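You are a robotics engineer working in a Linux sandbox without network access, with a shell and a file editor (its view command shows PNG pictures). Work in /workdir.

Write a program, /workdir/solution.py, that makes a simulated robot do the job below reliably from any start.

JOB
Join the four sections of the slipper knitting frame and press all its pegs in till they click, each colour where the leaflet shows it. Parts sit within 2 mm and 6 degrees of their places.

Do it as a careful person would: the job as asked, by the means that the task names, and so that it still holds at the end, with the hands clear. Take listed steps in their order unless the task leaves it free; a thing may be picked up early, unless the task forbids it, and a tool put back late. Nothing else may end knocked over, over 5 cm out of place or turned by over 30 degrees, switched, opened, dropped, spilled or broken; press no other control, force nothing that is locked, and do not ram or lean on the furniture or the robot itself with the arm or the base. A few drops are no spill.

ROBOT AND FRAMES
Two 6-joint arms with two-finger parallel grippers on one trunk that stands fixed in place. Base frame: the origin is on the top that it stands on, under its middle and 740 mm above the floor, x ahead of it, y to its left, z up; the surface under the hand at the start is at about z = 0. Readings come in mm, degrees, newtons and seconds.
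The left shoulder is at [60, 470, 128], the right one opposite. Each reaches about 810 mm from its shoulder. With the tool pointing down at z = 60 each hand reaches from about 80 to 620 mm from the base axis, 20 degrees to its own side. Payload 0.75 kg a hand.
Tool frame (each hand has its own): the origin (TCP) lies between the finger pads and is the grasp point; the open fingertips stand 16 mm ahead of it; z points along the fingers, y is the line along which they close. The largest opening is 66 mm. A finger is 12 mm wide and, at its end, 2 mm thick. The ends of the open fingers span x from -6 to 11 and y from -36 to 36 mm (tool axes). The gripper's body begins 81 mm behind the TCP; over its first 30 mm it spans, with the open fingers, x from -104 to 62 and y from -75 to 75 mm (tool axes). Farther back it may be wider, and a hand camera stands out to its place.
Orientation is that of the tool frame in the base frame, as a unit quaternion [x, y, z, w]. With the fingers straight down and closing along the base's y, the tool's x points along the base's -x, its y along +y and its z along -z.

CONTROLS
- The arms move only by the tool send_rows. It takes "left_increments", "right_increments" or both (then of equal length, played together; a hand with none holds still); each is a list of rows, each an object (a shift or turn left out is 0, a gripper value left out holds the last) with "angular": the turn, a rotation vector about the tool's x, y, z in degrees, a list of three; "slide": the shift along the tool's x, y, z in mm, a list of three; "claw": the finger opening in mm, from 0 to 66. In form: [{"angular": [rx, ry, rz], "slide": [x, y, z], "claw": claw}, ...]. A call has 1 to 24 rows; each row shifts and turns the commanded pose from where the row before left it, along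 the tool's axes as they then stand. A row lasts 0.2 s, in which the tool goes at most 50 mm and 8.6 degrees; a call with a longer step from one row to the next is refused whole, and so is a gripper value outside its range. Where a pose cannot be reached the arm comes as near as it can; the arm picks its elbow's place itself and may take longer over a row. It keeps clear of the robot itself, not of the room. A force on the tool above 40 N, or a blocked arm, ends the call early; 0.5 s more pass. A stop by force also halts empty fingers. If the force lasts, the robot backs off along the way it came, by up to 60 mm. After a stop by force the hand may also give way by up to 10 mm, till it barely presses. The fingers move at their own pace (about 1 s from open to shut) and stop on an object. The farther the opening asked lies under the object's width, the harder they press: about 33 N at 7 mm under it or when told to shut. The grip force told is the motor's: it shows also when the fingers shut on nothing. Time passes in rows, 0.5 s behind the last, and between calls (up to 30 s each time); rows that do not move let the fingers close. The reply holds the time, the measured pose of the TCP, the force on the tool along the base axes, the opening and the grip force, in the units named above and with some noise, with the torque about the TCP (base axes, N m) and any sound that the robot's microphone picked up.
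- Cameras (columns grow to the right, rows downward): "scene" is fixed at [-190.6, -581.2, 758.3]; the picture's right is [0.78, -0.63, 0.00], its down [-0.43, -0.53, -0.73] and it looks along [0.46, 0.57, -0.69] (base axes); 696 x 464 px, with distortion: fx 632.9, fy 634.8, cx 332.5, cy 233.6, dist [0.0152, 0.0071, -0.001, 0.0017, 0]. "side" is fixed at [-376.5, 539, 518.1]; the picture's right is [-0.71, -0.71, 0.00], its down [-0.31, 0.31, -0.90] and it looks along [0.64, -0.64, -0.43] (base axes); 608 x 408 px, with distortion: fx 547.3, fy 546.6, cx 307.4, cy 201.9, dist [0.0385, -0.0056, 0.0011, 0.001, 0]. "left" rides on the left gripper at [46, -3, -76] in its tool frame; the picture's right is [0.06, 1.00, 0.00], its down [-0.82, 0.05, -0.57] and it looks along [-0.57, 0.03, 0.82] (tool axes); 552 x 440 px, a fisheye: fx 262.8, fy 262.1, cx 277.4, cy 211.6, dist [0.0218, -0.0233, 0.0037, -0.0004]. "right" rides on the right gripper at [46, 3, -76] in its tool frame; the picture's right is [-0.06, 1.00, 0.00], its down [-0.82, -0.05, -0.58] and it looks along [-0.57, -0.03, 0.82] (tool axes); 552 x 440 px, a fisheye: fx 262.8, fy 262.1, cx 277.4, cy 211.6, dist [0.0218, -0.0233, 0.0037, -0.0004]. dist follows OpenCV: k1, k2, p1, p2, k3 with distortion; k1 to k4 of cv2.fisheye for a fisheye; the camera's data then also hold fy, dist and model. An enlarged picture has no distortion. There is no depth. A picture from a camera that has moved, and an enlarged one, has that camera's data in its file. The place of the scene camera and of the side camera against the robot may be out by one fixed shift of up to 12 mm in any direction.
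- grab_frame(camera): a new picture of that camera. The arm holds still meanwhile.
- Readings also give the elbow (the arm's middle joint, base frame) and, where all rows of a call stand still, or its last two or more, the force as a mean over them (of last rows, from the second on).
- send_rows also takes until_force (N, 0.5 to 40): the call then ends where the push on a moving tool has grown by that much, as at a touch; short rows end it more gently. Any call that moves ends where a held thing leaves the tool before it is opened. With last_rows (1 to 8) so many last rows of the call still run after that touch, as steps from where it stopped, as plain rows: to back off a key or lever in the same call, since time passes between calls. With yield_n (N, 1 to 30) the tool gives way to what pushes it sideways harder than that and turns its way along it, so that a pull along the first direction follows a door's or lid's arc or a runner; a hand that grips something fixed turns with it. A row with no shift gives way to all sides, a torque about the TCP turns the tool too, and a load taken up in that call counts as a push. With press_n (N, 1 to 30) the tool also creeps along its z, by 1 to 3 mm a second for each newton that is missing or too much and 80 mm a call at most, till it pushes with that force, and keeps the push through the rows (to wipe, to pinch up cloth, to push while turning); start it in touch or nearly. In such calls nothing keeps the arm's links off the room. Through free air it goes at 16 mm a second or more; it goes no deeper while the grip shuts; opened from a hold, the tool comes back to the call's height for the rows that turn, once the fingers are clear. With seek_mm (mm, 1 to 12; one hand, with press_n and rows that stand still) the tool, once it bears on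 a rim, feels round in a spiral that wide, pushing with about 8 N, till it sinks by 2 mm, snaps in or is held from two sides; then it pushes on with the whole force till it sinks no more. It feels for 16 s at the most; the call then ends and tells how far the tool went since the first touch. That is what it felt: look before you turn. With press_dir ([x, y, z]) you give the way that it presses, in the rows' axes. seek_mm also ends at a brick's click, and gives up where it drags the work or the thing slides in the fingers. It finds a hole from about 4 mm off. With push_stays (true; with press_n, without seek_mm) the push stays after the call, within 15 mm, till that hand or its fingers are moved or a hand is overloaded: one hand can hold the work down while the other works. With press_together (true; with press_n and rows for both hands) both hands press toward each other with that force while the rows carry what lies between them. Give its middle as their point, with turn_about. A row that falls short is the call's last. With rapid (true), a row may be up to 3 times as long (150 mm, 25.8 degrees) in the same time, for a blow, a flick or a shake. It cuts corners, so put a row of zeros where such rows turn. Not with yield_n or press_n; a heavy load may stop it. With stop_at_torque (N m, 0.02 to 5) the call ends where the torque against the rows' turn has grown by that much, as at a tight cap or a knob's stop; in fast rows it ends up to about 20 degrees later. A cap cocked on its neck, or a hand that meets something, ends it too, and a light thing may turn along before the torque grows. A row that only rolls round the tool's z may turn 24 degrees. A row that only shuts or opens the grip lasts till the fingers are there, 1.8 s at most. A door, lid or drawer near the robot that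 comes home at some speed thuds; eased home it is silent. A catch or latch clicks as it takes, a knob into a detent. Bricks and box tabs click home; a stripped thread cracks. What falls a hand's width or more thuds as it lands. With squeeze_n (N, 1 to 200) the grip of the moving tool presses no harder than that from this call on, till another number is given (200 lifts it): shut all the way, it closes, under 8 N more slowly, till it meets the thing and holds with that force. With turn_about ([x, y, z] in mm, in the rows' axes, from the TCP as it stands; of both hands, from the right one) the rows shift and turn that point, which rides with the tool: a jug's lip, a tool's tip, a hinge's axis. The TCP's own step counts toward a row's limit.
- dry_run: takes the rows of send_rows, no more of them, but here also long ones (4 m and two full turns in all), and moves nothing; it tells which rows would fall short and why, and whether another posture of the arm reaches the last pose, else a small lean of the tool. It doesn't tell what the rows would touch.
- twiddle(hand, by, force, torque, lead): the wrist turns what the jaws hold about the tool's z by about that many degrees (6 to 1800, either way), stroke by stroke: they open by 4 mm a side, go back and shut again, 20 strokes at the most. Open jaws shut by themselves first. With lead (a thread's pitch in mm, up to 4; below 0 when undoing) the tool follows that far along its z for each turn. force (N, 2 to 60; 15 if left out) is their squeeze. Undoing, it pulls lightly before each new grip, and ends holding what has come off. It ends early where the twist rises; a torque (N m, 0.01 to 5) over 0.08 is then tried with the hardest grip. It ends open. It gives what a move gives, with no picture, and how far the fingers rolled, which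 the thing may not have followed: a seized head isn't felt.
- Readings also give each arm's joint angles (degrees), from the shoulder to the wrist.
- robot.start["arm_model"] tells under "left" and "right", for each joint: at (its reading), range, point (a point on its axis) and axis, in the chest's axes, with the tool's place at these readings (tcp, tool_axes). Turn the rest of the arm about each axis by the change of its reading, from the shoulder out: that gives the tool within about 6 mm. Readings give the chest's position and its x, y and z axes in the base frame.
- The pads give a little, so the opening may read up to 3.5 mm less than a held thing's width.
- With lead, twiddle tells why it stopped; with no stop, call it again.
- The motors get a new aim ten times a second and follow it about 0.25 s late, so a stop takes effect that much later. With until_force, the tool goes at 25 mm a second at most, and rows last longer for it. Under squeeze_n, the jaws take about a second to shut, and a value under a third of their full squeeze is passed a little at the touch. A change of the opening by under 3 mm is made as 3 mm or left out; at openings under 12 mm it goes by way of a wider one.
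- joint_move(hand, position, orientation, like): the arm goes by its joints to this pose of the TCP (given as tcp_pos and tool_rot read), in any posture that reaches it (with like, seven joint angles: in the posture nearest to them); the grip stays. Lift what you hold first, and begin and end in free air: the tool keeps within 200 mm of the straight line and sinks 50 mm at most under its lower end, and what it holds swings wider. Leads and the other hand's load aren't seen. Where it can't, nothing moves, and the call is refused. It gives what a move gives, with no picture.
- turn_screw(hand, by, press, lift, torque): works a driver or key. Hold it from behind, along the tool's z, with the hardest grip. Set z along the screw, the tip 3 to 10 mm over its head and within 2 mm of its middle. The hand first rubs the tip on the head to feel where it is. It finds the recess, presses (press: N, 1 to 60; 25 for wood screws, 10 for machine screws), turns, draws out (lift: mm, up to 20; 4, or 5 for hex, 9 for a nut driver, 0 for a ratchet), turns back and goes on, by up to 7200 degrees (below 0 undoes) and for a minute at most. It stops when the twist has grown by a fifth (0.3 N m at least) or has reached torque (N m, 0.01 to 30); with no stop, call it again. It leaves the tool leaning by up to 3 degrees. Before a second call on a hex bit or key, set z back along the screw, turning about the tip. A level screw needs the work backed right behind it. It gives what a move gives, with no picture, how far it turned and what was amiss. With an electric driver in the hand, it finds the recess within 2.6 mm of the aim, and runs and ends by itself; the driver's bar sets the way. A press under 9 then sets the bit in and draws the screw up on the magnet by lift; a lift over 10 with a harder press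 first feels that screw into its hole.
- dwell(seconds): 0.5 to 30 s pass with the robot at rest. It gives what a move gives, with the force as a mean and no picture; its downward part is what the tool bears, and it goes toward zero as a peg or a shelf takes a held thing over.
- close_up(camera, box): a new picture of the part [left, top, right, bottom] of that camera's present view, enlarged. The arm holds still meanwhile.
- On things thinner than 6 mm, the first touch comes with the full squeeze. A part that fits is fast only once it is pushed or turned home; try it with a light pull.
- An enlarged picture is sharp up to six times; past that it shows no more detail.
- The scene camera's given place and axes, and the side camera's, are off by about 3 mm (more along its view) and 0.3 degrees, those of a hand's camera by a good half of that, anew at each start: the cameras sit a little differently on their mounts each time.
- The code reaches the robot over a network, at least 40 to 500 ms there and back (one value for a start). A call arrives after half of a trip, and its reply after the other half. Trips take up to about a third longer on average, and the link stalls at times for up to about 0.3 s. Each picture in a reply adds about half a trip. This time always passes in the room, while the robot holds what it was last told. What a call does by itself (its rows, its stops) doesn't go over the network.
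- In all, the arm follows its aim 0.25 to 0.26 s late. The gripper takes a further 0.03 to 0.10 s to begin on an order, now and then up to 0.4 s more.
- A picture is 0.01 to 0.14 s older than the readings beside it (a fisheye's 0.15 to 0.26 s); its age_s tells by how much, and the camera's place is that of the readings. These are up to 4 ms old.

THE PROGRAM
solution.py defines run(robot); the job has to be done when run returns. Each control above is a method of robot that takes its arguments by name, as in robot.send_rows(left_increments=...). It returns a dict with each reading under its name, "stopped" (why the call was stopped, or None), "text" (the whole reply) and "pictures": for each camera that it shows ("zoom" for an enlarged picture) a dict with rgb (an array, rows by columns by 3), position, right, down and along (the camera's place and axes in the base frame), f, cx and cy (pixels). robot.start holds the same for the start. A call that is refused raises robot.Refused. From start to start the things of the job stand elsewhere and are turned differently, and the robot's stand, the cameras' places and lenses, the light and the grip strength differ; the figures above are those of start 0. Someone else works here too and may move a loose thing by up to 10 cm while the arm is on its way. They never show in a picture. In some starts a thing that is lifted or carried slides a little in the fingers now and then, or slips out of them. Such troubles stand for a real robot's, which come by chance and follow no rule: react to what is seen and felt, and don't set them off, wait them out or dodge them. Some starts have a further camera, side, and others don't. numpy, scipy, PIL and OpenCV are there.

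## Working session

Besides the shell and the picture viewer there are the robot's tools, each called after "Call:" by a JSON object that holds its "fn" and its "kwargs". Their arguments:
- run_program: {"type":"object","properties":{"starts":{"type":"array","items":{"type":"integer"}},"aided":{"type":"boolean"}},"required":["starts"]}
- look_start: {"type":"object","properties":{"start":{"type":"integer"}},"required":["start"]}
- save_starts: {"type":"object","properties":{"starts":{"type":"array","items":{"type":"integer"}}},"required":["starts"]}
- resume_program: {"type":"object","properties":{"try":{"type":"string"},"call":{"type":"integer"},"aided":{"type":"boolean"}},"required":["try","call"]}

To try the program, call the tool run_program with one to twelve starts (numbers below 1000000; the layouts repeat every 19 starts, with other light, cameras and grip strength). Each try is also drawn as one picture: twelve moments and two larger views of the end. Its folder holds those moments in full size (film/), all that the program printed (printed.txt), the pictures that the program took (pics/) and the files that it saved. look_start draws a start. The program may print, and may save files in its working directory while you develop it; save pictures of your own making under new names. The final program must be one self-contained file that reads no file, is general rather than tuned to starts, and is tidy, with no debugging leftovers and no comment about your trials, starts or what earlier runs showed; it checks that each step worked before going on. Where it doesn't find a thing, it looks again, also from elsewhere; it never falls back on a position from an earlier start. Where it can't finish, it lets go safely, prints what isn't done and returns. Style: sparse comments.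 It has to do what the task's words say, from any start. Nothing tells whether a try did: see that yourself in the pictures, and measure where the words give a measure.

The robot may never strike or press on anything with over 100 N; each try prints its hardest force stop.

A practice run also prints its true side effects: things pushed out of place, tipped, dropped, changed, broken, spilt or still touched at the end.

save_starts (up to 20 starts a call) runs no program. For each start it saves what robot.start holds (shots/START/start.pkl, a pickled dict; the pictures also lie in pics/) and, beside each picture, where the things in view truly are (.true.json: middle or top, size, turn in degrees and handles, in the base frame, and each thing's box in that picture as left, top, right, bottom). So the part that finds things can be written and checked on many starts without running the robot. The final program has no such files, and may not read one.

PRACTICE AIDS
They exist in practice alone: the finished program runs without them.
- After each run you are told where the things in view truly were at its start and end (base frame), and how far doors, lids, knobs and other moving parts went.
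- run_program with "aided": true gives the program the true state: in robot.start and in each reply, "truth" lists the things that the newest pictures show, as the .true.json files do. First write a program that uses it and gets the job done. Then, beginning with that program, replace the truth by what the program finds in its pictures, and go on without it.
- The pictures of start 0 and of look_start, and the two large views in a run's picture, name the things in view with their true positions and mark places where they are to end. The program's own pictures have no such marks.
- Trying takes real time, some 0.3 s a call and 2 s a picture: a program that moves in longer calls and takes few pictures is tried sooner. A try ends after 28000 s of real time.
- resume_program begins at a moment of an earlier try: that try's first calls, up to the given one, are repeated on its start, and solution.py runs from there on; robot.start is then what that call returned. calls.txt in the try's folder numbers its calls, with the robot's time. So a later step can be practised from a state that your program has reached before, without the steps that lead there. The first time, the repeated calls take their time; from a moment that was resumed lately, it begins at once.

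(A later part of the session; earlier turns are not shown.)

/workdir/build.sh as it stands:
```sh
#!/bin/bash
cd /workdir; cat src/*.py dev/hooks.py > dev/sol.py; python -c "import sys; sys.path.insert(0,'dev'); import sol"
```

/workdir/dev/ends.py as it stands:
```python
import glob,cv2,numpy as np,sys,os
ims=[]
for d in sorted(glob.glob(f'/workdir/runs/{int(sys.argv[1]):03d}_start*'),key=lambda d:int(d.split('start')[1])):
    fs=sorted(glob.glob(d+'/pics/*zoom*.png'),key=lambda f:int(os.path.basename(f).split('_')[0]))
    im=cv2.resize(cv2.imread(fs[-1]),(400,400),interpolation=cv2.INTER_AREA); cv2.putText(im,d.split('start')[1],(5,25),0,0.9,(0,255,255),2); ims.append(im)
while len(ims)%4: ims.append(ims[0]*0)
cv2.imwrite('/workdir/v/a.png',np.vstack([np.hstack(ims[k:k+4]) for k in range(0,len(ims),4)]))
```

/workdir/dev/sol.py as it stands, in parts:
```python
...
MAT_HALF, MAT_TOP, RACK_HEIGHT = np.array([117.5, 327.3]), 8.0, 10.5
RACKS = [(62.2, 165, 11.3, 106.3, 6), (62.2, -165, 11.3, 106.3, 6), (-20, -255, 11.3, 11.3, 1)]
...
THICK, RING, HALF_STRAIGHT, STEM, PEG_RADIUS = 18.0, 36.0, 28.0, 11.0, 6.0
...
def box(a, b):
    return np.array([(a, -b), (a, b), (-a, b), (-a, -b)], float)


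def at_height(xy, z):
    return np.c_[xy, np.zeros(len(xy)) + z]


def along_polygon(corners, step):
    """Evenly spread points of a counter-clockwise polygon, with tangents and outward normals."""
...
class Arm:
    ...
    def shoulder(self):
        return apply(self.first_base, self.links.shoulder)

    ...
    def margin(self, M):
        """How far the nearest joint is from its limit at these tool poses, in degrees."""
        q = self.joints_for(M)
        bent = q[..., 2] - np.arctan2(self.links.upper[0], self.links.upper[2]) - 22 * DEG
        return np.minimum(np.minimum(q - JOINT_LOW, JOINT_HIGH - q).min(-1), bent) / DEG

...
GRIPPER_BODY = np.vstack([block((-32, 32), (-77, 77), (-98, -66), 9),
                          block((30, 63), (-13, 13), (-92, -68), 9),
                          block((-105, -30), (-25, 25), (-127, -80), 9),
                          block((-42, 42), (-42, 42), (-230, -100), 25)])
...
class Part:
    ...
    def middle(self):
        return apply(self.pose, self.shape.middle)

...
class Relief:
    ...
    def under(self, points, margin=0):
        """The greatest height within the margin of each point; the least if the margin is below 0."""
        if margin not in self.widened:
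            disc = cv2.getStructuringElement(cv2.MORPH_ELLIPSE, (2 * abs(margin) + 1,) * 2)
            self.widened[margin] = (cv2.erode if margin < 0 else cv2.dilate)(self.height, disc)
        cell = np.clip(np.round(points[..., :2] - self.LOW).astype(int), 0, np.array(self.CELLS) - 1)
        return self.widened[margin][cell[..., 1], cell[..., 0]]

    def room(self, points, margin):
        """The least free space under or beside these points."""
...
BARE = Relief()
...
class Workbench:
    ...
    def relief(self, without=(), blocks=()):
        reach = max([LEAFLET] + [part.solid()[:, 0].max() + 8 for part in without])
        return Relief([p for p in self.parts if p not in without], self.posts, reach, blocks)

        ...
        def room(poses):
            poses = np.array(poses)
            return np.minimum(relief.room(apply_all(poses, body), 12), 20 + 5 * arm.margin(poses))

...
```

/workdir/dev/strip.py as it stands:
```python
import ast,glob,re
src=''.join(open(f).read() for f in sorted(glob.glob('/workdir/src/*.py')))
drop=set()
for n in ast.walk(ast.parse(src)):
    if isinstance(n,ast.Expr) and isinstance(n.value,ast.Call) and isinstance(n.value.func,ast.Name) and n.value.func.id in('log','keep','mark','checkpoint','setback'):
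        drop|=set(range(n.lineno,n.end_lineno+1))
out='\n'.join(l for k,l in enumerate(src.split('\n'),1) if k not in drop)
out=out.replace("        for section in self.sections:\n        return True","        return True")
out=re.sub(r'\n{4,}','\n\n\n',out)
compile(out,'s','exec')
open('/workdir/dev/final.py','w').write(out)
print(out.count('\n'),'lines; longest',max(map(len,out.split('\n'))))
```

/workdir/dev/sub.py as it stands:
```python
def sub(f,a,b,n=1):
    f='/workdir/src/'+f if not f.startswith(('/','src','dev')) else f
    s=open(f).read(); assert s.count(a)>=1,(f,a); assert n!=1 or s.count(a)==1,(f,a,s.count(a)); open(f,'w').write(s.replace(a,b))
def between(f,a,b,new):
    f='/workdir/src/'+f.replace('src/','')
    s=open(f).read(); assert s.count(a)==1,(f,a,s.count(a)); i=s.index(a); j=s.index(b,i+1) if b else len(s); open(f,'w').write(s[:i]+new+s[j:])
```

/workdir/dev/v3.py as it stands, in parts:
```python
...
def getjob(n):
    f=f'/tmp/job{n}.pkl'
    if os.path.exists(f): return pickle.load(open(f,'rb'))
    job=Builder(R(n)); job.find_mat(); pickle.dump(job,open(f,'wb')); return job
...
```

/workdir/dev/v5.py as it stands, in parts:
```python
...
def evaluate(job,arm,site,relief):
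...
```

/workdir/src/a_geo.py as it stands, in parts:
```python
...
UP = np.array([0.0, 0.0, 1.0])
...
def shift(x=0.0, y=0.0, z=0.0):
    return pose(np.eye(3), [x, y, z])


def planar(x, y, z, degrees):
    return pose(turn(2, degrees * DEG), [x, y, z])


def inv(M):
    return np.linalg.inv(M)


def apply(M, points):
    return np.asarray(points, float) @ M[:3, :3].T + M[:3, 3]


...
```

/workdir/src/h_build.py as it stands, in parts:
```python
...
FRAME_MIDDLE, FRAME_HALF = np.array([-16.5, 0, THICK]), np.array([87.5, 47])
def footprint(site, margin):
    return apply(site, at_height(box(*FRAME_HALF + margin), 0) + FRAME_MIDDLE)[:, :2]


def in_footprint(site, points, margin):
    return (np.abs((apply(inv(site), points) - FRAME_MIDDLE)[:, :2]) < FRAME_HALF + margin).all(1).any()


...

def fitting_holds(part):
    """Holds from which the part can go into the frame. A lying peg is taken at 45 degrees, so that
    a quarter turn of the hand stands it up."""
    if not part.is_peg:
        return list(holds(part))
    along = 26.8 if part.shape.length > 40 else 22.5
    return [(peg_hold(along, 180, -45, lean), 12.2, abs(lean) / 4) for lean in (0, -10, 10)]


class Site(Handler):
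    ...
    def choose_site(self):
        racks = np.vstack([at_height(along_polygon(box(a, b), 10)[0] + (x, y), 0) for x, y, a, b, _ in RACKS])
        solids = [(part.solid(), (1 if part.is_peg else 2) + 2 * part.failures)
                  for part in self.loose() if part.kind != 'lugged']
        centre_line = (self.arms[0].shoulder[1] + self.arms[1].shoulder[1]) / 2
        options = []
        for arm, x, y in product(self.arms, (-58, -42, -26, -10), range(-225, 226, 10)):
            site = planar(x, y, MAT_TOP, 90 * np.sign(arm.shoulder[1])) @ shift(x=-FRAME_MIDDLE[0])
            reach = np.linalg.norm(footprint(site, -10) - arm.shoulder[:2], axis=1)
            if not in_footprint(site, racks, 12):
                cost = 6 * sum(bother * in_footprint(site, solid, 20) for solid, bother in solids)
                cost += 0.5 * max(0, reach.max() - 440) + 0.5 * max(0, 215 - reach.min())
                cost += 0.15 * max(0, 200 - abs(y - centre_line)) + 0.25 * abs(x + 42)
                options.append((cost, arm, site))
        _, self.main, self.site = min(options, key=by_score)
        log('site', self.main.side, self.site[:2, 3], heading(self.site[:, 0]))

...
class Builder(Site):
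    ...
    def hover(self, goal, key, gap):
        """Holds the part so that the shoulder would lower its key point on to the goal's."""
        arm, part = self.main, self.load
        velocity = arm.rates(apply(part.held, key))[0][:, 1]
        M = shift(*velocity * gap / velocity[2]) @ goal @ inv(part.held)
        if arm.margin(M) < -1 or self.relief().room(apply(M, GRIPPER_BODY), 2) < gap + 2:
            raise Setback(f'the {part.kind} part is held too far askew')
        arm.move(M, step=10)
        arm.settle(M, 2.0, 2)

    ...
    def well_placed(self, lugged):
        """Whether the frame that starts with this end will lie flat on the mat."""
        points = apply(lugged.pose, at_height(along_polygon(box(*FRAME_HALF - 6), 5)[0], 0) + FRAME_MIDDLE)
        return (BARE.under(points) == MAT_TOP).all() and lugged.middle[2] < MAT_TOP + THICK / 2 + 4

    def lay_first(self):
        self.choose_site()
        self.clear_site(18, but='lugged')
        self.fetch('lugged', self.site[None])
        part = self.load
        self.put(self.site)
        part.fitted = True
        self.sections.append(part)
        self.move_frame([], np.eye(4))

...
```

View /workdir/v/a.png

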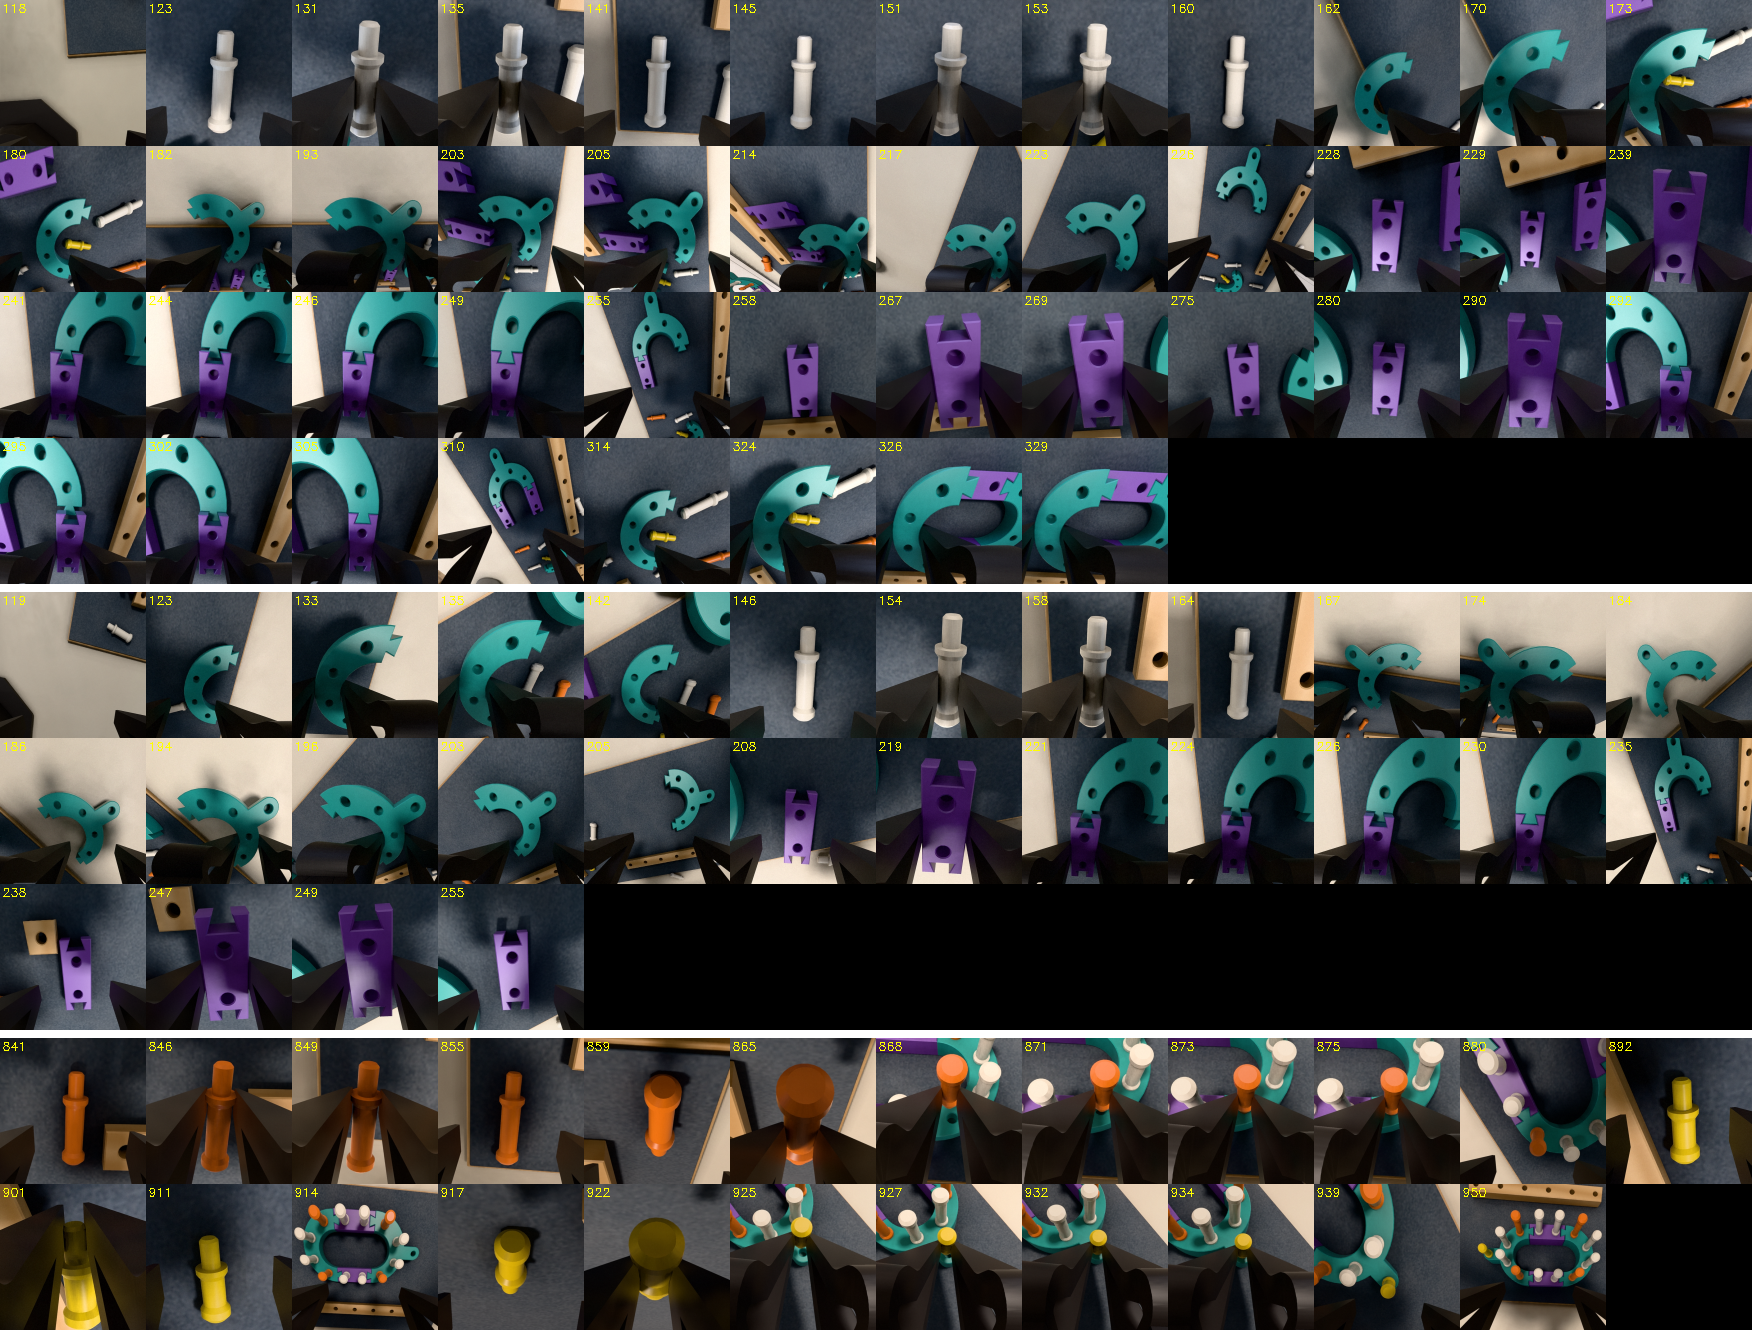

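```bash
cd /workdir && cat > /tmp/p.py <<'E'
from sub import *
sub('h_build.py','''def fitting_holds(part):''','''def awkwardness(arm, site):
    """A cost for a site with holes too far off, too near the shoulder or too near the trunk."""
    reach = np.linalg.norm(footprint(site, -10) - arm.shoulder[:2], axis=1)
    x, y, _ = apply(inv(arm.first_base) @ site, FRAME_MIDDLE)
    excess = [reach.max() - 440, 215 - reach.min(), 185 - abs(y), 285 - np.hypot(x, y)]
    return np.maximum(0, excess) @ [0.5, 0.5, 0.5, 1]


def fitting_holds(part):''')
between('h_build.py','        centre_line = (','        _, self.main, self.site','''        options = []
        for arm, x, y in product(self.arms, (-58, -42, -26, -10), range(-225, 226, 10)):
            site = planar(x, y, MAT_TOP, 90 * np.sign(arm.shoulder[1])) @ shift(x=-FRAME_MIDDLE[0])
            if not in_footprint(site, racks, 12):
                cost = 6 * sum(bother * in_footprint(site, solid, 20) for solid, bother in solids)
                options.append((cost + awkwardness(arm, site) + 0.25 * abs(x + 42), arm, site))
''')
sub('h_build.py','''        if arm.margin(M) < -1 or self.relief().room(apply(M, GRIPPER_BODY), 2) < gap + 2:''',
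'''        if arm.margin(M) < -1 or self.relief().room(apply(M, GRIPPER_BODY) - (gap + 2) * UP, 2) < 0:''')
between('h_build.py','        """Whether the frame that starts with this end','    def lay_first','''        """Whether the frame that starts with this end will lie flat on the mat, within easy reach."""
        points = apply(lugged.pose, at_height(along_polygon(box(*FRAME_HALF - 6), 5)[0], 0) + FRAME_MIDDLE)
        return ((BARE.under(points) == MAT_TOP).all() and lugged.middle[2] < MAT_TOP + THICK / 2 + 4
                and awkwardness(self.main, lugged.pose) < 45)

''')
E
PYTHONPATH=dev python /tmp/p.py; ./build.sh; cd dev; cat > v10.py <<'E'
from v5 import *
racks = np.vstack([at_height(along_polygon(box(a, b), 10)[0] + (x, y), 0) for x, y, a, b, _ in RACKS])
n=int(sys.argv[1]); job=getjob(n); job.parts=[]; relief=job.relief(); rows=[]
for arm, x, y in product(job.arms, (-58, -42, -26, -10), range(-225, 226, 10)):
    site = planar(x, y, MAT_TOP, 90 * np.sign(arm.shoulder[1])) @ shift(x=-FRAME_MIDDLE[0])
    a=awkwardness(arm,site)+0.25*abs(x+42)
    if a<30 and not in_footprint(site,racks,12): rows.append((a,evaluate(job,arm,site,relief)[0],x,y))
rows=np.array(rows); print(n,job.arms[0].first_base[:2,3].round(),'least',rows[:,0].min().round(1),[(t,int((rows[:,0]<t).sum()),round(rows[rows[:,0]<t,1].max(initial=0))) for t in (5,10,15,20,30)])
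E
seq 0 18 | OMP_NUM_THREADS=1 xargs -P 6 -n1 python v10.py | sort -n
```

```text
0 [-289.    9.] least 0.0 [(5, 13, 0), (10, 18, 0), (15, 21, 0), (20, 23, 1), (30, 27, 2)]
1 [-277.   -0.] least 0.0 [(5, 15, 0), (10, 23, 0), (15, 24, 0), (20, 26, 1), (30, 30, 2)]
2 [-285. -102.] least 0.0 [(5, 19, 0), (10, 36, 0), (15, 44, 0), (20, 53, 1), (30, 68, 9)]
3 [-320.  -57.] least 0.0 [(5, 26, 0), (10, 39, 0), (15, 44, 0), (20, 45, 0), (30, 49, 1)]
4 [-329.  -34.] least 0.0 [(5, 22, 0), (10, 30, 0), (15, 32, 0), (20, 37, 0), (30, 41, 1)]
5 [-319.  -52.] least 0.0 [(5, 26, 0), (10, 38, 0), (15, 41, 0), (20, 45, 0), (30, 49, 1)]
6 [-332.   -8.] least 0.0 [(5, 13, 0), (10, 18, 0), (15, 20, 0), (20, 24, 0), (30, 29, 1)]
7 [-309.  -98.] least 0.0 [(5, 24, 0), (10, 44, 0), (15, 56, 1), (20, 60, 4), (30, 68, 8)]
8 [-229.  -46.] least 4.0 [(5, 1, 0), (10, 9, 0), (15, 15, 0), (20, 20, 3), (30, 34, 6)]
9 [-269. -112.] least 0.0 [(5, 15, 0), (10, 29, 0), (15, 37, 0), (20, 46, 1), (30, 64, 40)]
10 [-334.  -46.] least 0.0 [(5, 25, 0), (10, 34, 0), (15, 36, 0), (20, 40, 0), (30, 45, 1)]
11 [-278.  -21.] least 0.0 [(5, 17, 0), (10, 28, 0), (15, 32, 0), (20, 34, 1), (30, 38, 2)]
12 [-276.   -5.] least 0.0 [(5, 14, 0), (10, 23, 0), (15, 26, 0), (20, 27, 1), (30, 31, 1)]
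13 [-281.    6.] least 0.0 [(5, 13, 0), (10, 22, 0), (15, 23, 0), (20, 26, 1), (30, 30, 4)]
14 [-277.   -2.] least 0.0 [(5, 15, 0), (10, 23, 0), (15, 25, 0), (20, 27, 1), (30, 30, 1)]
15 [-327.  -30.] least 0.0 [(5, 22, 0), (10, 32, 0), (15, 36, 0), (20, 37, 0), (30, 41, 1)]
16 [-282.   -1.] least 0.0 [(5, 15, 0), (10, 24, 0), (15, 24, 0), (20, 28, 1), (30, 30, 1)]
17 [-273.  -17.] least 0.0 [(5, 14, 0), (10, 27, 0), (15, 30, 0), (20, 33, 1), (30, 37, 4)]
18 [-263.  -58.] least 0.0 [(5, 11, 0), (10, 25, 0), (15, 32, 0), (20, 41, 1), (30, 51, 3)]
```

```bash
cd /workdir && ./build.sh && python dev/strip.py && python dev/lint.py; ls ck | tail; wc -l dev/final.py solution.py
```

```text
2182 lines; longest 110
undefined set()
solution_023.py
solution_026.py
src_016
src_017
src_019
src_020
src_022
src_023
src_026
src_before_job
  2182 dev/final.py
  2168 solution.py
  4350 total
```

```bash
cd /workdir && cp dev/final.py solution.py && cp solution.py ck/solution_028.py && cp -r src ck/src_028 && diff ck/solution_026.py solution.py; python -c "import ast;ast.parse(open('solution.py').read())"
```

```text
179a180,186
>     def without_glare(self):
>         """The same picture without the insides of overexposed patches, where no edge can show."""
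>         picture = copy(self)
>         burnt = cv2.erode(np.uint8(self.smooth.mean(2) > 246), np.ones((7, 7)))
>         picture.cover = np.where(burnt, np.inf, self.cover)
>         return picture
> 
1517a1525
>         picture = picture.without_glare()
1624a1633,1640
> def awkwardness(arm, site):
>     """A cost for a site with holes too far off, too near the shoulder or too near the trunk."""
>     reach = np.linalg.norm(footprint(site, -10) - arm.shoulder[:2], axis=1)
>     x, y, _ = apply(inv(arm.first_base) @ site, FRAME_MIDDLE)
>     excess = [reach.max() - 440, 215 - reach.min(), 185 - abs(y), 285 - np.hypot(x, y)]
>     return np.maximum(0, excess) @ [0.5, 0.5, 0.5, 1]
> 
> 
1645d1660
<         centre_line = (self.arms[0].shoulder[1] + self.arms[1].shoulder[1]) / 2
1649d1663
<             reach = np.linalg.norm(footprint(site, -10) - arm.shoulder[:2], axis=1)
1652,1654c1666
<                 cost += 0.5 * max(0, reach.max() - 440) + 0.5 * max(0, 215 - reach.min())
<                 cost += 0.15 * max(0, 200 - abs(y - centre_line)) + 0.25 * abs(x + 42)
<                 options.append((cost, arm, site))
---
>                 options.append((cost + awkwardness(arm, site) + 0.25 * abs(x + 42), arm, site))
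1798,1801c1810,1814
<             for aside in (0, 1, -1):
<                 if section.share < 0.8:
<                     found, share, _ = picture.fit(shape, section.pose @ shift(y=aside),
<                                                   (0.5, 0.5, 0.05, 0.001, 0.001, 0.015),
---
>             seat = self.sections[0].pose @ SEATS[self.sections.index(section)][1]
>             for guess, unless in [(section.pose, 1), (seat, 0.93), (section.pose @ shift(y=1), 0.8),
>                                   (section.pose @ shift(y=-1), 0.8)]:
>                 if section.share < unless:
>                     found, share, _ = picture.fit(shape, guess, (0.5, 0.5, 0.05, 0.001, 0.001, 0.015),
1856c1869
<         if arm.margin(M) < -1 or self.relief().room(apply(M, GRIPPER_BODY), 2) < gap + 2:
---
>         if arm.margin(M) < -1 or self.relief().room(apply(M, GRIPPER_BODY) - (gap + 2) * UP, 2) < 0:
1927c1940
<         """Whether the frame that starts with this end will lie flat on the mat."""
---
>         """Whether the frame that starts with this end will lie flat on the mat, within easy reach."""
1929c1942,1943
<         return (BARE.under(points) == MAT_TOP).all() and lugged.middle[2] < MAT_TOP + THICK / 2 + 4
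---
>         return ((BARE.under(points) == MAT_TOP).all() and lugged.middle[2] < MAT_TOP + THICK / 2 + 4
>                 and awkwardness(self.main, lugged.pose) < 45)
```

Call:
{"fn": "run_program", "kwargs": {"starts": [90,84,89,94,76,77]}}

```text
start 90: the program ran to its end; ended at 1738 s after 978 calls; force stops 0; side effects: none; picture: runs/029_start90/film.png
truly, at the start (base frame, mm): lugged frame end middle [232.0, -52.0, 17.0], turned 88.0 degrees; plain frame end middle [186.0, 239.0, 17.0], turned 88.0 degrees; straight frame section middle [188.0, -274.0, 17.0], turned 145.0 degrees; straight frame section middle [422.0, -48.0, 13.0], turned -42.0 degrees; orange frame peg middle [142.0, 82.0, 6.0], turned 163.0 degrees; white frame peg middle [313.0, -160.0, 14.0], turned 166.0 degrees; white frame peg middle [312.0, 69.0, 14.0], turned 158.0 degrees; orange frame peg middle [353.0, -309.0, 14.0], turned -171.0 degrees; white frame peg middle [304.0, 216.0, 14.0], turned 92.0 degrees; white frame peg middle [341.0, 332.0, 6.0], turned -86.0 degrees; orange frame peg middle [211.0, 105.0, 14.0], turned 165.0 degrees; white frame peg middle [371.0, 195.0, 14.0], turned 151.0 degrees; white frame peg middle [381.0, -130.0, 14.0], turned -155.0 degrees; orange frame peg middle [434.0, -175.0, 6.0], turned -73.0 degrees; white frame peg middle [318.0, -70.0, 14.0], turned -173.0 degrees; white frame peg middle [400.0, -215.0, 13.0], turned 17.0 degrees
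truly, at the end (base frame, mm): lugged frame end middle [234.0, 243.0, 17.0], turned 91.0 degrees; plain frame end middle [237.0, 135.0, 17.0], turned -89.0 degrees; straight frame section middle [200.0, 182.0, 17.0], turned -88.0 degrees; straight frame section middle [271.0, 184.0, 17.0], turned -89.0 degrees; orange frame peg middle [201.0, 224.0, 38.0], turned 42.0 degrees; white frame peg middle [200.0, 169.0, 38.0], turned -142.0 degrees; white frame peg middle [220.0, 244.0, 38.0], turned 176.0 degrees; orange frame peg middle [270.0, 143.0, 38.0], turned 17.0 degrees; white frame peg middle [247.0, 245.0, 38.0], turned 55.0 degrees; white frame peg middle [223.0, 122.0, 38.0], turned -132.0 degrees; orange frame peg middle [267.0, 226.0, 38.0], turned 66.0 degrees; white frame peg middle [271.0, 197.0, 38.0], turned 26.0 degrees; white frame peg middle [272.0, 171.0, 38.0], turned -25.0 degrees; orange frame peg middle [203.0, 141.0, 38.0], turned -144.0 degrees; white frame peg middle [251.0, 123.0, 38.0], turned -105.0 degrees; white frame peg middle [199.0, 195.0, 38.0], turned -13.0 degrees
Setback: the straight section has stuck in its joint
Setback: the white part has shifted
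The frame is joined and all its pegs are home.

start 84: the program ran to its end; ended at 1548 s after 879 calls; force stops 0; side effects: none; picture: runs/029_start84/film.png
truly, at the start (base frame, mm): lugged frame end middle [106.0, 229.0, 16.0], turned -95.0 degrees; plain frame end middle [215.0, 117.0, 17.0], turned -101.0 degrees; straight frame section middle [144.0, -75.0, 17.0], turned 146.0 degrees; straight frame section middle [153.0, 21.0, 17.0], turned 170.0 degrees; orange frame peg middle [306.0, 331.0, 14.0], turned 88.0 degrees; white frame peg middle [251.0, -98.0, 14.0], turned 96.0 degrees; white frame peg middle [334.0, 53.0, 14.0], turned -155.0 degrees; orange frame peg middle [237.0, -166.0, 14.0], turned 96.0 degrees; white frame peg middle [332.0, -19.0, 14.0], turned -171.0 degrees; white frame peg middle [354.0, 328.0, 11.0], turned -43.0 degrees; orange frame peg middle [170.0, -261.0, 14.0], turned 165.0 degrees; white frame peg middle [259.0, 371.0, 13.0], turned -14.0 degrees; white frame peg middle [319.0, 154.0, 14.0], turned -175.0 degrees; orange frame peg middle [260.0, -130.0, 14.0], turned -135.0 degrees; white frame peg middle [141.0, 71.0, 14.0], turned 124.0 degrees; white frame peg middle [285.0, -327.0, 6.0], turned -175.0 degrees
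truly, at the end (base frame, mm): lugged frame end middle [202.0, 247.0, 17.0], turned 92.0 degrees; plain frame end middle [205.0, 139.0, 17.0], turned -89.0 degrees; straight frame section middle [240.0, 188.0, 17.0], turned 92.0 degrees; straight frame section middle [168.0, 186.0, 17.0], turned 91.0 degrees; orange frame peg middle [172.0, 144.0, 37.0], turned -150.0 degrees; white frame peg middle [219.0, 126.0, 38.0], turned -115.0 degrees; white frame peg middle [168.0, 199.0, 38.0], turned -161.0 degrees; orange frame peg middle [236.0, 230.0, 38.0], turned 36.0 degrees; white frame peg middle [241.0, 175.0, 38.0], turned -15.0 degrees; white frame peg middle [192.0, 125.0, 38.0], turned -131.0 degrees; orange frame peg middle [170.0, 228.0, 38.0], turned 150.0 degrees; white frame peg middle [216.0, 249.0, 38.0], turned 57.0 degrees; white frame peg middle [240.0, 201.0, 38.0], turned -17.0 degrees; orange frame peg middle [238.0, 146.0, 38.0], turned -99.0 degrees; white frame peg middle [189.0, 248.0, 38.0], turned 158.0 degrees; white frame peg middle [169.0, 173.0, 38.0], turned -179.0 degrees
Setback: the straight part was not where it had been
Setback: the yellow part sits badly in the fingers
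The frame is joined and all its pegs are home.

start 89: the program ran to its end; ended at 1661 s after 977 calls; force stops 0; side effects: none; picture: runs/029_start89/film.png
truly, at the start (base frame, mm): lugged frame end middle [199.0, 268.0, 17.0], turned -25.0 degrees; plain frame end middle [252.0, 97.0, 17.0], turned 145.0 degrees; straight frame section middle [201.0, -34.0, 17.0], turned -73.0 degrees; straight frame section middle [269.0, -96.0, 17.0], turned 170.0 degrees; orange frame peg middle [294.0, 346.0, 6.0], turned 89.0 degrees; white frame peg middle [354.0, 8.0, 14.0], turned -177.0 degrees; white frame peg middle [281.0, 289.0, 14.0], turned -141.0 degrees; orange frame peg middle [291.0, -193.0, 14.0], turned 131.0 degrees; white frame peg middle [384.0, -16.0, 14.0], turned -158.0 degrees; white frame peg middle [421.0, 50.0, 6.0], turned -18.0 degrees; orange frame peg middle [170.0, 107.0, 14.0], turned 174.0 degrees; white frame peg middle [405.0, 108.0, 11.0], turned -73.0 degrees; white frame peg middle [329.0, -29.0, 14.0], turned -122.0 degrees; orange frame peg middle [408.0, -279.0, 12.0], turned -21.0 degrees; white frame peg middle [150.0, -175.0, 9.0], turned 46.0 degrees; white frame peg middle [363.0, -225.0, 14.0], turned -180.0 degrees
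truly, at the end (base frame, mm): lugged frame end middle [247.0, 224.0, 17.0], turned 90.0 degrees; plain frame end middle [246.0, 115.0, 17.0], turned -91.0 degrees; straight frame section middle [211.0, 164.0, 17.0], turned -91.0 degrees; straight frame section middle [283.0, 163.0, 17.0], turned -90.0 degrees; orange frame peg middle [280.0, 121.0, 38.0], turned 71.0 degrees; white frame peg middle [283.0, 176.0, 38.0], turned 10.0 degrees; white frame peg middle [261.0, 225.0, 38.0], turned 85.0 degrees; orange frame peg middle [214.0, 206.0, 38.0], turned 149.0 degrees; white frame peg middle [283.0, 150.0, 38.0], turned -26.0 degrees; white frame peg middle [232.0, 102.0, 38.0], turned 73.0 degrees; orange frame peg middle [281.0, 205.0, 38.0], turned 13.0 degrees; white frame peg middle [211.0, 151.0, 38.0], turned 0.0 degrees; white frame peg middle [234.0, 225.0, 38.0], turned 74.0 degrees; orange frame peg middle [213.0, 122.0, 38.0], turned -157.0 degrees; white frame peg middle [211.0, 177.0, 38.0], turned 29.0 degrees; white frame peg middle [260.0, 102.0, 38.0], turned -109.0 degrees
Setback: the plain part has shifted
Setback: the plain part has shifted
Setback: the lugged part sits badly in the fingers
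Setback: stopped in row 7 (left hand): the held thing left the tool; the commanded pose is now the measured one
The frame is joined and all its pegs are home.

start 94: the program ran to its end; ended at 1766 s after 880 calls; force stops 0; side effects: none; picture: runs/029_start94/film.png
truly, at the start (base frame, mm): lugged frame end middle [162.0, 76.0, 17.0], turned -109.0 degrees; plain frame end middle [206.0, -83.0, 17.0], turned -32.0 degrees; straight frame section middle [316.0, 71.0, 17.0], turned -165.0 degrees; straight frame section middle [403.0, -38.0, 16.0], turned -149.0 degrees; orange frame peg middle [388.0, 57.0, 14.0], turned 157.0 degrees; white frame peg middle [283.0, 321.0, 14.0], turned 123.0 degrees; white frame peg middle [200.0, 306.0, 14.0], turned 148.0 degrees; orange frame peg middle [408.0, -118.0, 9.0], turned -5.0 degrees; white frame peg middle [380.0, 379.0, 13.0], turned 130.0 degrees; white frame peg middle [269.0, 164.0, 14.0], turned 148.0 degrees; orange frame peg middle [308.0, -91.0, 14.0], turned 145.0 degrees; white frame peg middle [132.0, 321.0, 6.0], turned 163.0 degrees; white frame peg middle [374.0, 12.0, 14.0], turned -120.0 degrees; orange frame peg middle [365.0, -122.0, 14.0], turned 168.0 degrees; white frame peg middle [231.0, -174.0, 14.0], turned 149.0 degrees; white frame peg middle [467.0, -215.0, 6.0], turned 64.0 degrees
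truly, at the end (base frame, mm): lugged frame end middle [230.0, 243.0, 17.0], turned 90.0 degrees; plain frame end middle [228.0, 134.0, 17.0], turned -91.0 degrees; straight frame section middle [193.0, 183.0, 17.0], turned 89.0 degrees; straight frame section middle [265.0, 182.0, 17.0], turned 89.0 degrees; orange frame peg middle [262.0, 140.0, 38.0], turned -17.0 degrees; white frame peg middle [193.0, 196.0, 38.0], turned -150.0 degrees; white frame peg middle [243.0, 244.0, 38.0], turned 84.0 degrees; orange frame peg middle [195.0, 140.0, 38.0], turned 174.0 degrees; white frame peg middle [242.0, 120.0, 38.0], turned -133.0 degrees; white frame peg middle [216.0, 244.0, 39.0], turned 115.0 degrees; orange frame peg middle [196.0, 225.0, 38.0], turned 179.0 degrees; white frame peg middle [265.0, 195.0, 38.0], turned 14.0 degrees; white frame peg middle [193.0, 170.0, 38.0], turned -105.0 degrees; orange frame peg middle [263.0, 224.0, 38.0], turned 30.0 degrees; white frame peg middle [265.0, 169.0, 38.0], turned -129.0 degrees; white frame peg middle [214.0, 121.0, 38.0], turned -127.0 degrees
The frame is joined and all its pegs are home.

start 76: the program ran to its end; ended at 1910 s after 892 calls; force stops 0; side effects: none; picture: runs/029_start76/film.png
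truly, at the start (base frame, mm): lugged frame end middle [157.0, -76.0, 17.0], turned 80.0 degrees; plain frame end middle [153.0, 195.0, 16.0], turned 105.0 degrees; straight frame section middle [192.0, -271.0, 17.0], turned -38.0 degrees; straight frame section middle [219.0, 68.0, 17.0], turned -124.0 degrees; orange frame peg middle [268.0, -108.0, 14.0], turned -90.0 degrees; white frame peg middle [380.0, 131.0, 14.0], turned 126.0 degrees; white frame peg middle [246.0, -16.0, 14.0], turned -147.0 degrees; orange frame peg middle [298.0, -285.0, 14.0], turned -93.0 degrees; white frame peg middle [314.0, 217.0, 14.0], turned -162.0 degrees; white frame peg middle [412.0, 219.0, 9.0], turned 66.0 degrees; orange frame peg middle [346.0, 12.0, 14.0], turned 122.0 degrees; white frame peg middle [238.0, 235.0, 14.0], turned -166.0 degrees; white frame peg middle [309.0, 67.0, 14.0], turned 147.0 degrees; orange frame peg middle [312.0, -324.0, 14.0], turned -98.0 degrees; white frame peg middle [321.0, -19.0, 14.0], turned 131.0 degrees; white frame peg middle [469.0, -297.0, 6.0], turned 113.0 degrees
truly, at the end (base frame, mm): lugged frame end middle [211.0, 268.0, 17.0], turned 96.0 degrees; plain frame end middle [220.0, 159.0, 17.0], turned -85.0 degrees; straight frame section middle [252.0, 211.0, 17.0], turned -85.0 degrees; straight frame section middle [181.0, 204.0, 17.0], turned 95.0 degrees; orange frame peg middle [187.0, 163.0, 38.0], turned -151.0 degrees; white frame peg middle [253.0, 198.0, 38.0], turned -2.0 degrees; white frame peg middle [180.0, 217.0, 39.0], turned 173.0 degrees; orange frame peg middle [253.0, 169.0, 38.0], turned -85.0 degrees; white frame peg middle [235.0, 147.0, 38.0], turned -119.0 degrees; white frame peg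 middle [182.0, 191.0, 38.0], turned -45.0 degrees; orange frame peg middle [246.0, 253.0, 38.0], turned 44.0 degrees; white frame peg middle [224.0, 270.0, 38.0], turned 63.0 degrees; white frame peg middle [197.0, 267.0, 38.0], turned -171.0 degrees; orange frame peg middle [180.0, 246.0, 38.0], turned 164.0 degrees; white frame peg middle [251.0, 224.0, 38.0], turned 19.0 degrees; white frame peg middle [208.0, 145.0, 38.0], turned -86.0 degrees
The frame is joined and all its pegs are home.

start 77: the program ran to its end; ended at 1826 s after 898 calls; force stops 0; side effects: none; picture: runs/029_start77/film.png
truly, at the start (base frame, mm): lugged frame end middle [257.0, 161.0, 17.0], turned 87.0 degrees; plain frame end middle [409.0, 284.0, 16.0], turned 152.0 degrees; straight frame section middle [220.0, 19.0, 17.0], turned -105.0 degrees; straight frame section middle [199.0, -278.0, 17.0], turned 111.0 degrees; orange frame peg middle [267.0, -11.0, 14.0], turned 43.0 degrees; white frame peg middle [140.0, -162.0, 6.0], turned 174.0 degrees; white frame peg middle [305.0, 13.0, 14.0], turned 90.0 degrees; orange frame peg middle [417.0, -180.0, 9.0], turned -64.0 degrees; white frame peg middle [227.0, -53.0, 14.0], turned -32.0 degrees; white frame peg middle [337.0, 15.0, 14.0], turned -25.0 degrees; orange frame peg middle [105.0, 77.0, 6.0], turned 178.0 degrees; white frame peg middle [198.0, 266.0, 14.0], turned 93.0 degrees; white frame peg middle [415.0, -125.0, 6.0], turned 10.0 degrees; orange frame peg middle [387.0, -273.0, 14.0], turned 14.0 degrees; white frame peg middle [209.0, -126.0, 14.0], turned 120.0 degrees; white frame peg middle [442.0, -299.0, 6.0], turned 169.0 degrees
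truly, at the end (base frame, mm): lugged frame end middle [233.0, 253.0, 17.0], turned 91.0 degrees; plain frame end middle [236.0, 143.0, 17.0], turned -89.0 degrees; straight frame section middle [199.0, 191.0, 17.0], turned 92.0 degrees; straight frame section middle [271.0, 193.0, 17.0], turned -88.0 degrees; orange frame peg middle [200.0, 234.0, 38.0], turned 146.0 degrees; white frame peg middle [198.0, 204.0, 38.0], turned -62.0 degrees; white frame peg middle [219.0, 254.0, 38.0], turned -172.0 degrees; orange frame peg middle [203.0, 149.0, 38.0], turned -152.0 degrees; white frame peg middle [199.0, 178.0, 38.0], turned -122.0 degrees; white frame peg middle [270.0, 206.0, 38.0], turned -13.0 degrees; orange frame peg middle [267.0, 235.0, 38.0], turned -73.0 degrees; white frame peg middle [247.0, 254.0, 38.0], turned 86.0 degrees; white frame peg middle [223.0, 130.0, 38.0], turned 47.0 degrees; orange frame peg middle [269.0, 150.0, 39.0], turned -11.0 degrees; white frame peg middle [271.0, 180.0, 38.0], turned -7.0 degrees; white frame peg middle [250.0, 131.0, 38.0], turned -151.0 degrees
Setback: the straight part has shifted
The frame is joined and all its pegs are home.
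```

```bash
cd /workdir && python dev/ends.py 29; ls runs/029_start90
```

```text
calls.txt
film
film.png
pics
printed.txt
solution.py
```

View /workdir/v/a.png

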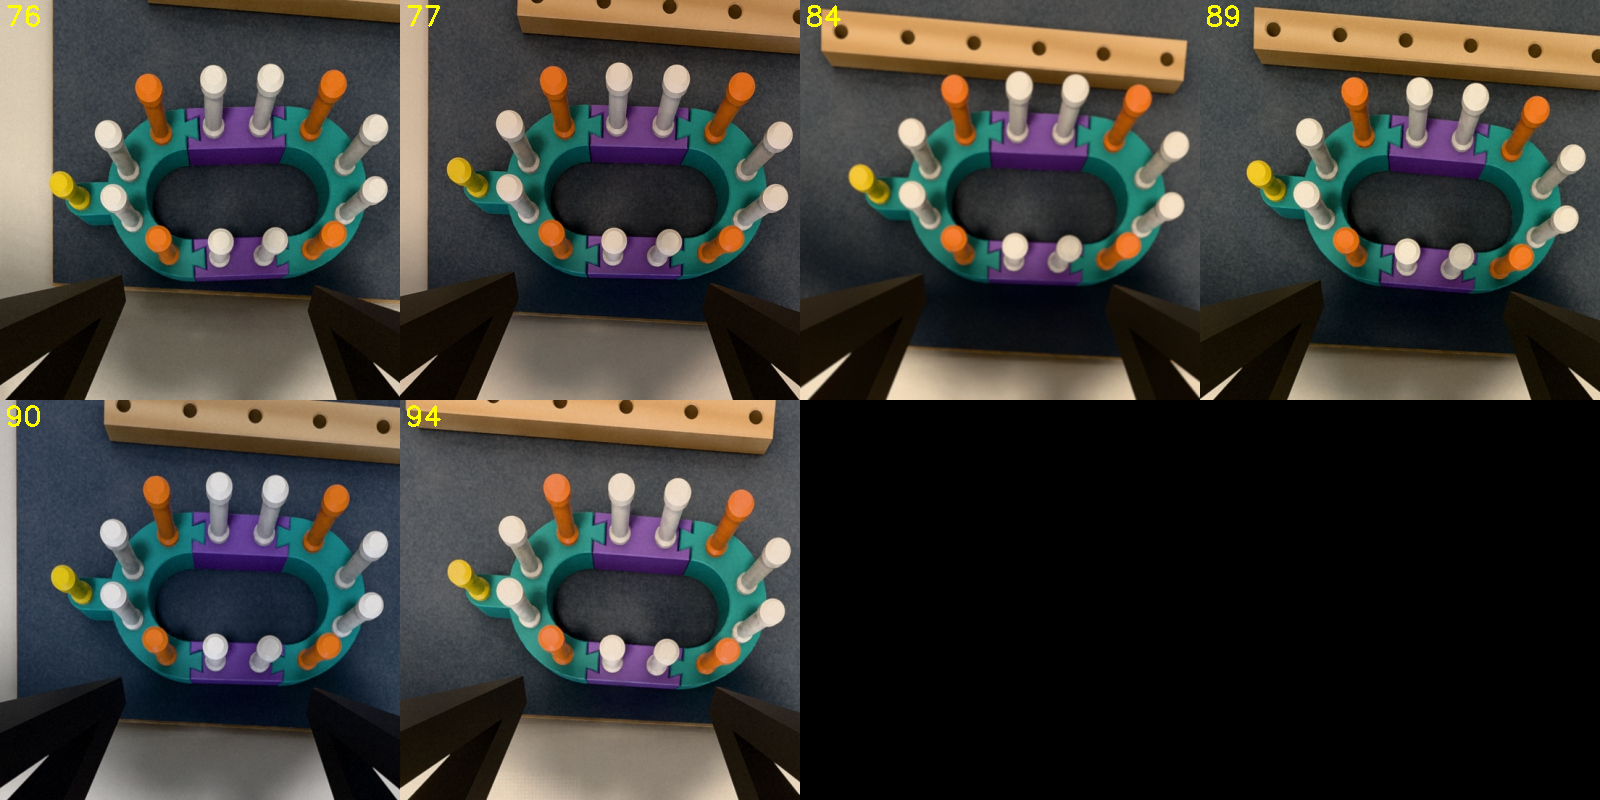

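```bash
cd /workdir && head -5 runs/029_start94/calls.txt | cut -c1-300; for s in 90 84 89 94 76 77; do echo $s $(grep -ci click runs/029_start$s/calls.txt); done; grep -n -i "click" solution.py | head -30
```

```text
1 5.1 s send_rows
2 7.9 s send_rows
3 8.2 s grab_frame
4 12.5 s send_rows
5 12.8 s grab_frame
90 0
84 0
89 0
94 0
76 0
77 0
595:        self.aim, self.strained, self.clicks = self.joints(), False, 0
645:        self.clicks += any(sound in str(self.reply.get('heard')) for sound in ('snap', 'click'))
837:        self.fitted, self.clicked, self.failures = False, False, 0
1777:        return hole in self.pegs and self.pegs[hole].clicked
1781:                           if self.sections[hole[0]] in sections and peg.clicked >= only_home]
2038:        part, relief, clicks = self.load, self.relief(), arm.clicks
2061:        part.fitted, part.clicked = True, arm.clicks > clicks
2090:        """Pushes down on a peg's head with the shut fingertips, ever harder, till a click is heard."""
2091:        arm, clicks = self.main, self.main.clicks
2100:                if arm.clicks == clicks:
2103:        return arm.clicks > clicks
2112:        if proud > SEEMS_HOME or not peg.clicked:
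2115:            peg.clicked |= self.press(upright + (head - upright) * [0.5, 0.5, 0], upright)
2116:            if not peg.clicked and (proud > SEEMS_HOME or self.inspect_peg(hole) > SEEMS_HOME):
2117:                raise Setback('the peg did not click')
2118:        peg.pose, peg.clicked = self.home(hole), True
```

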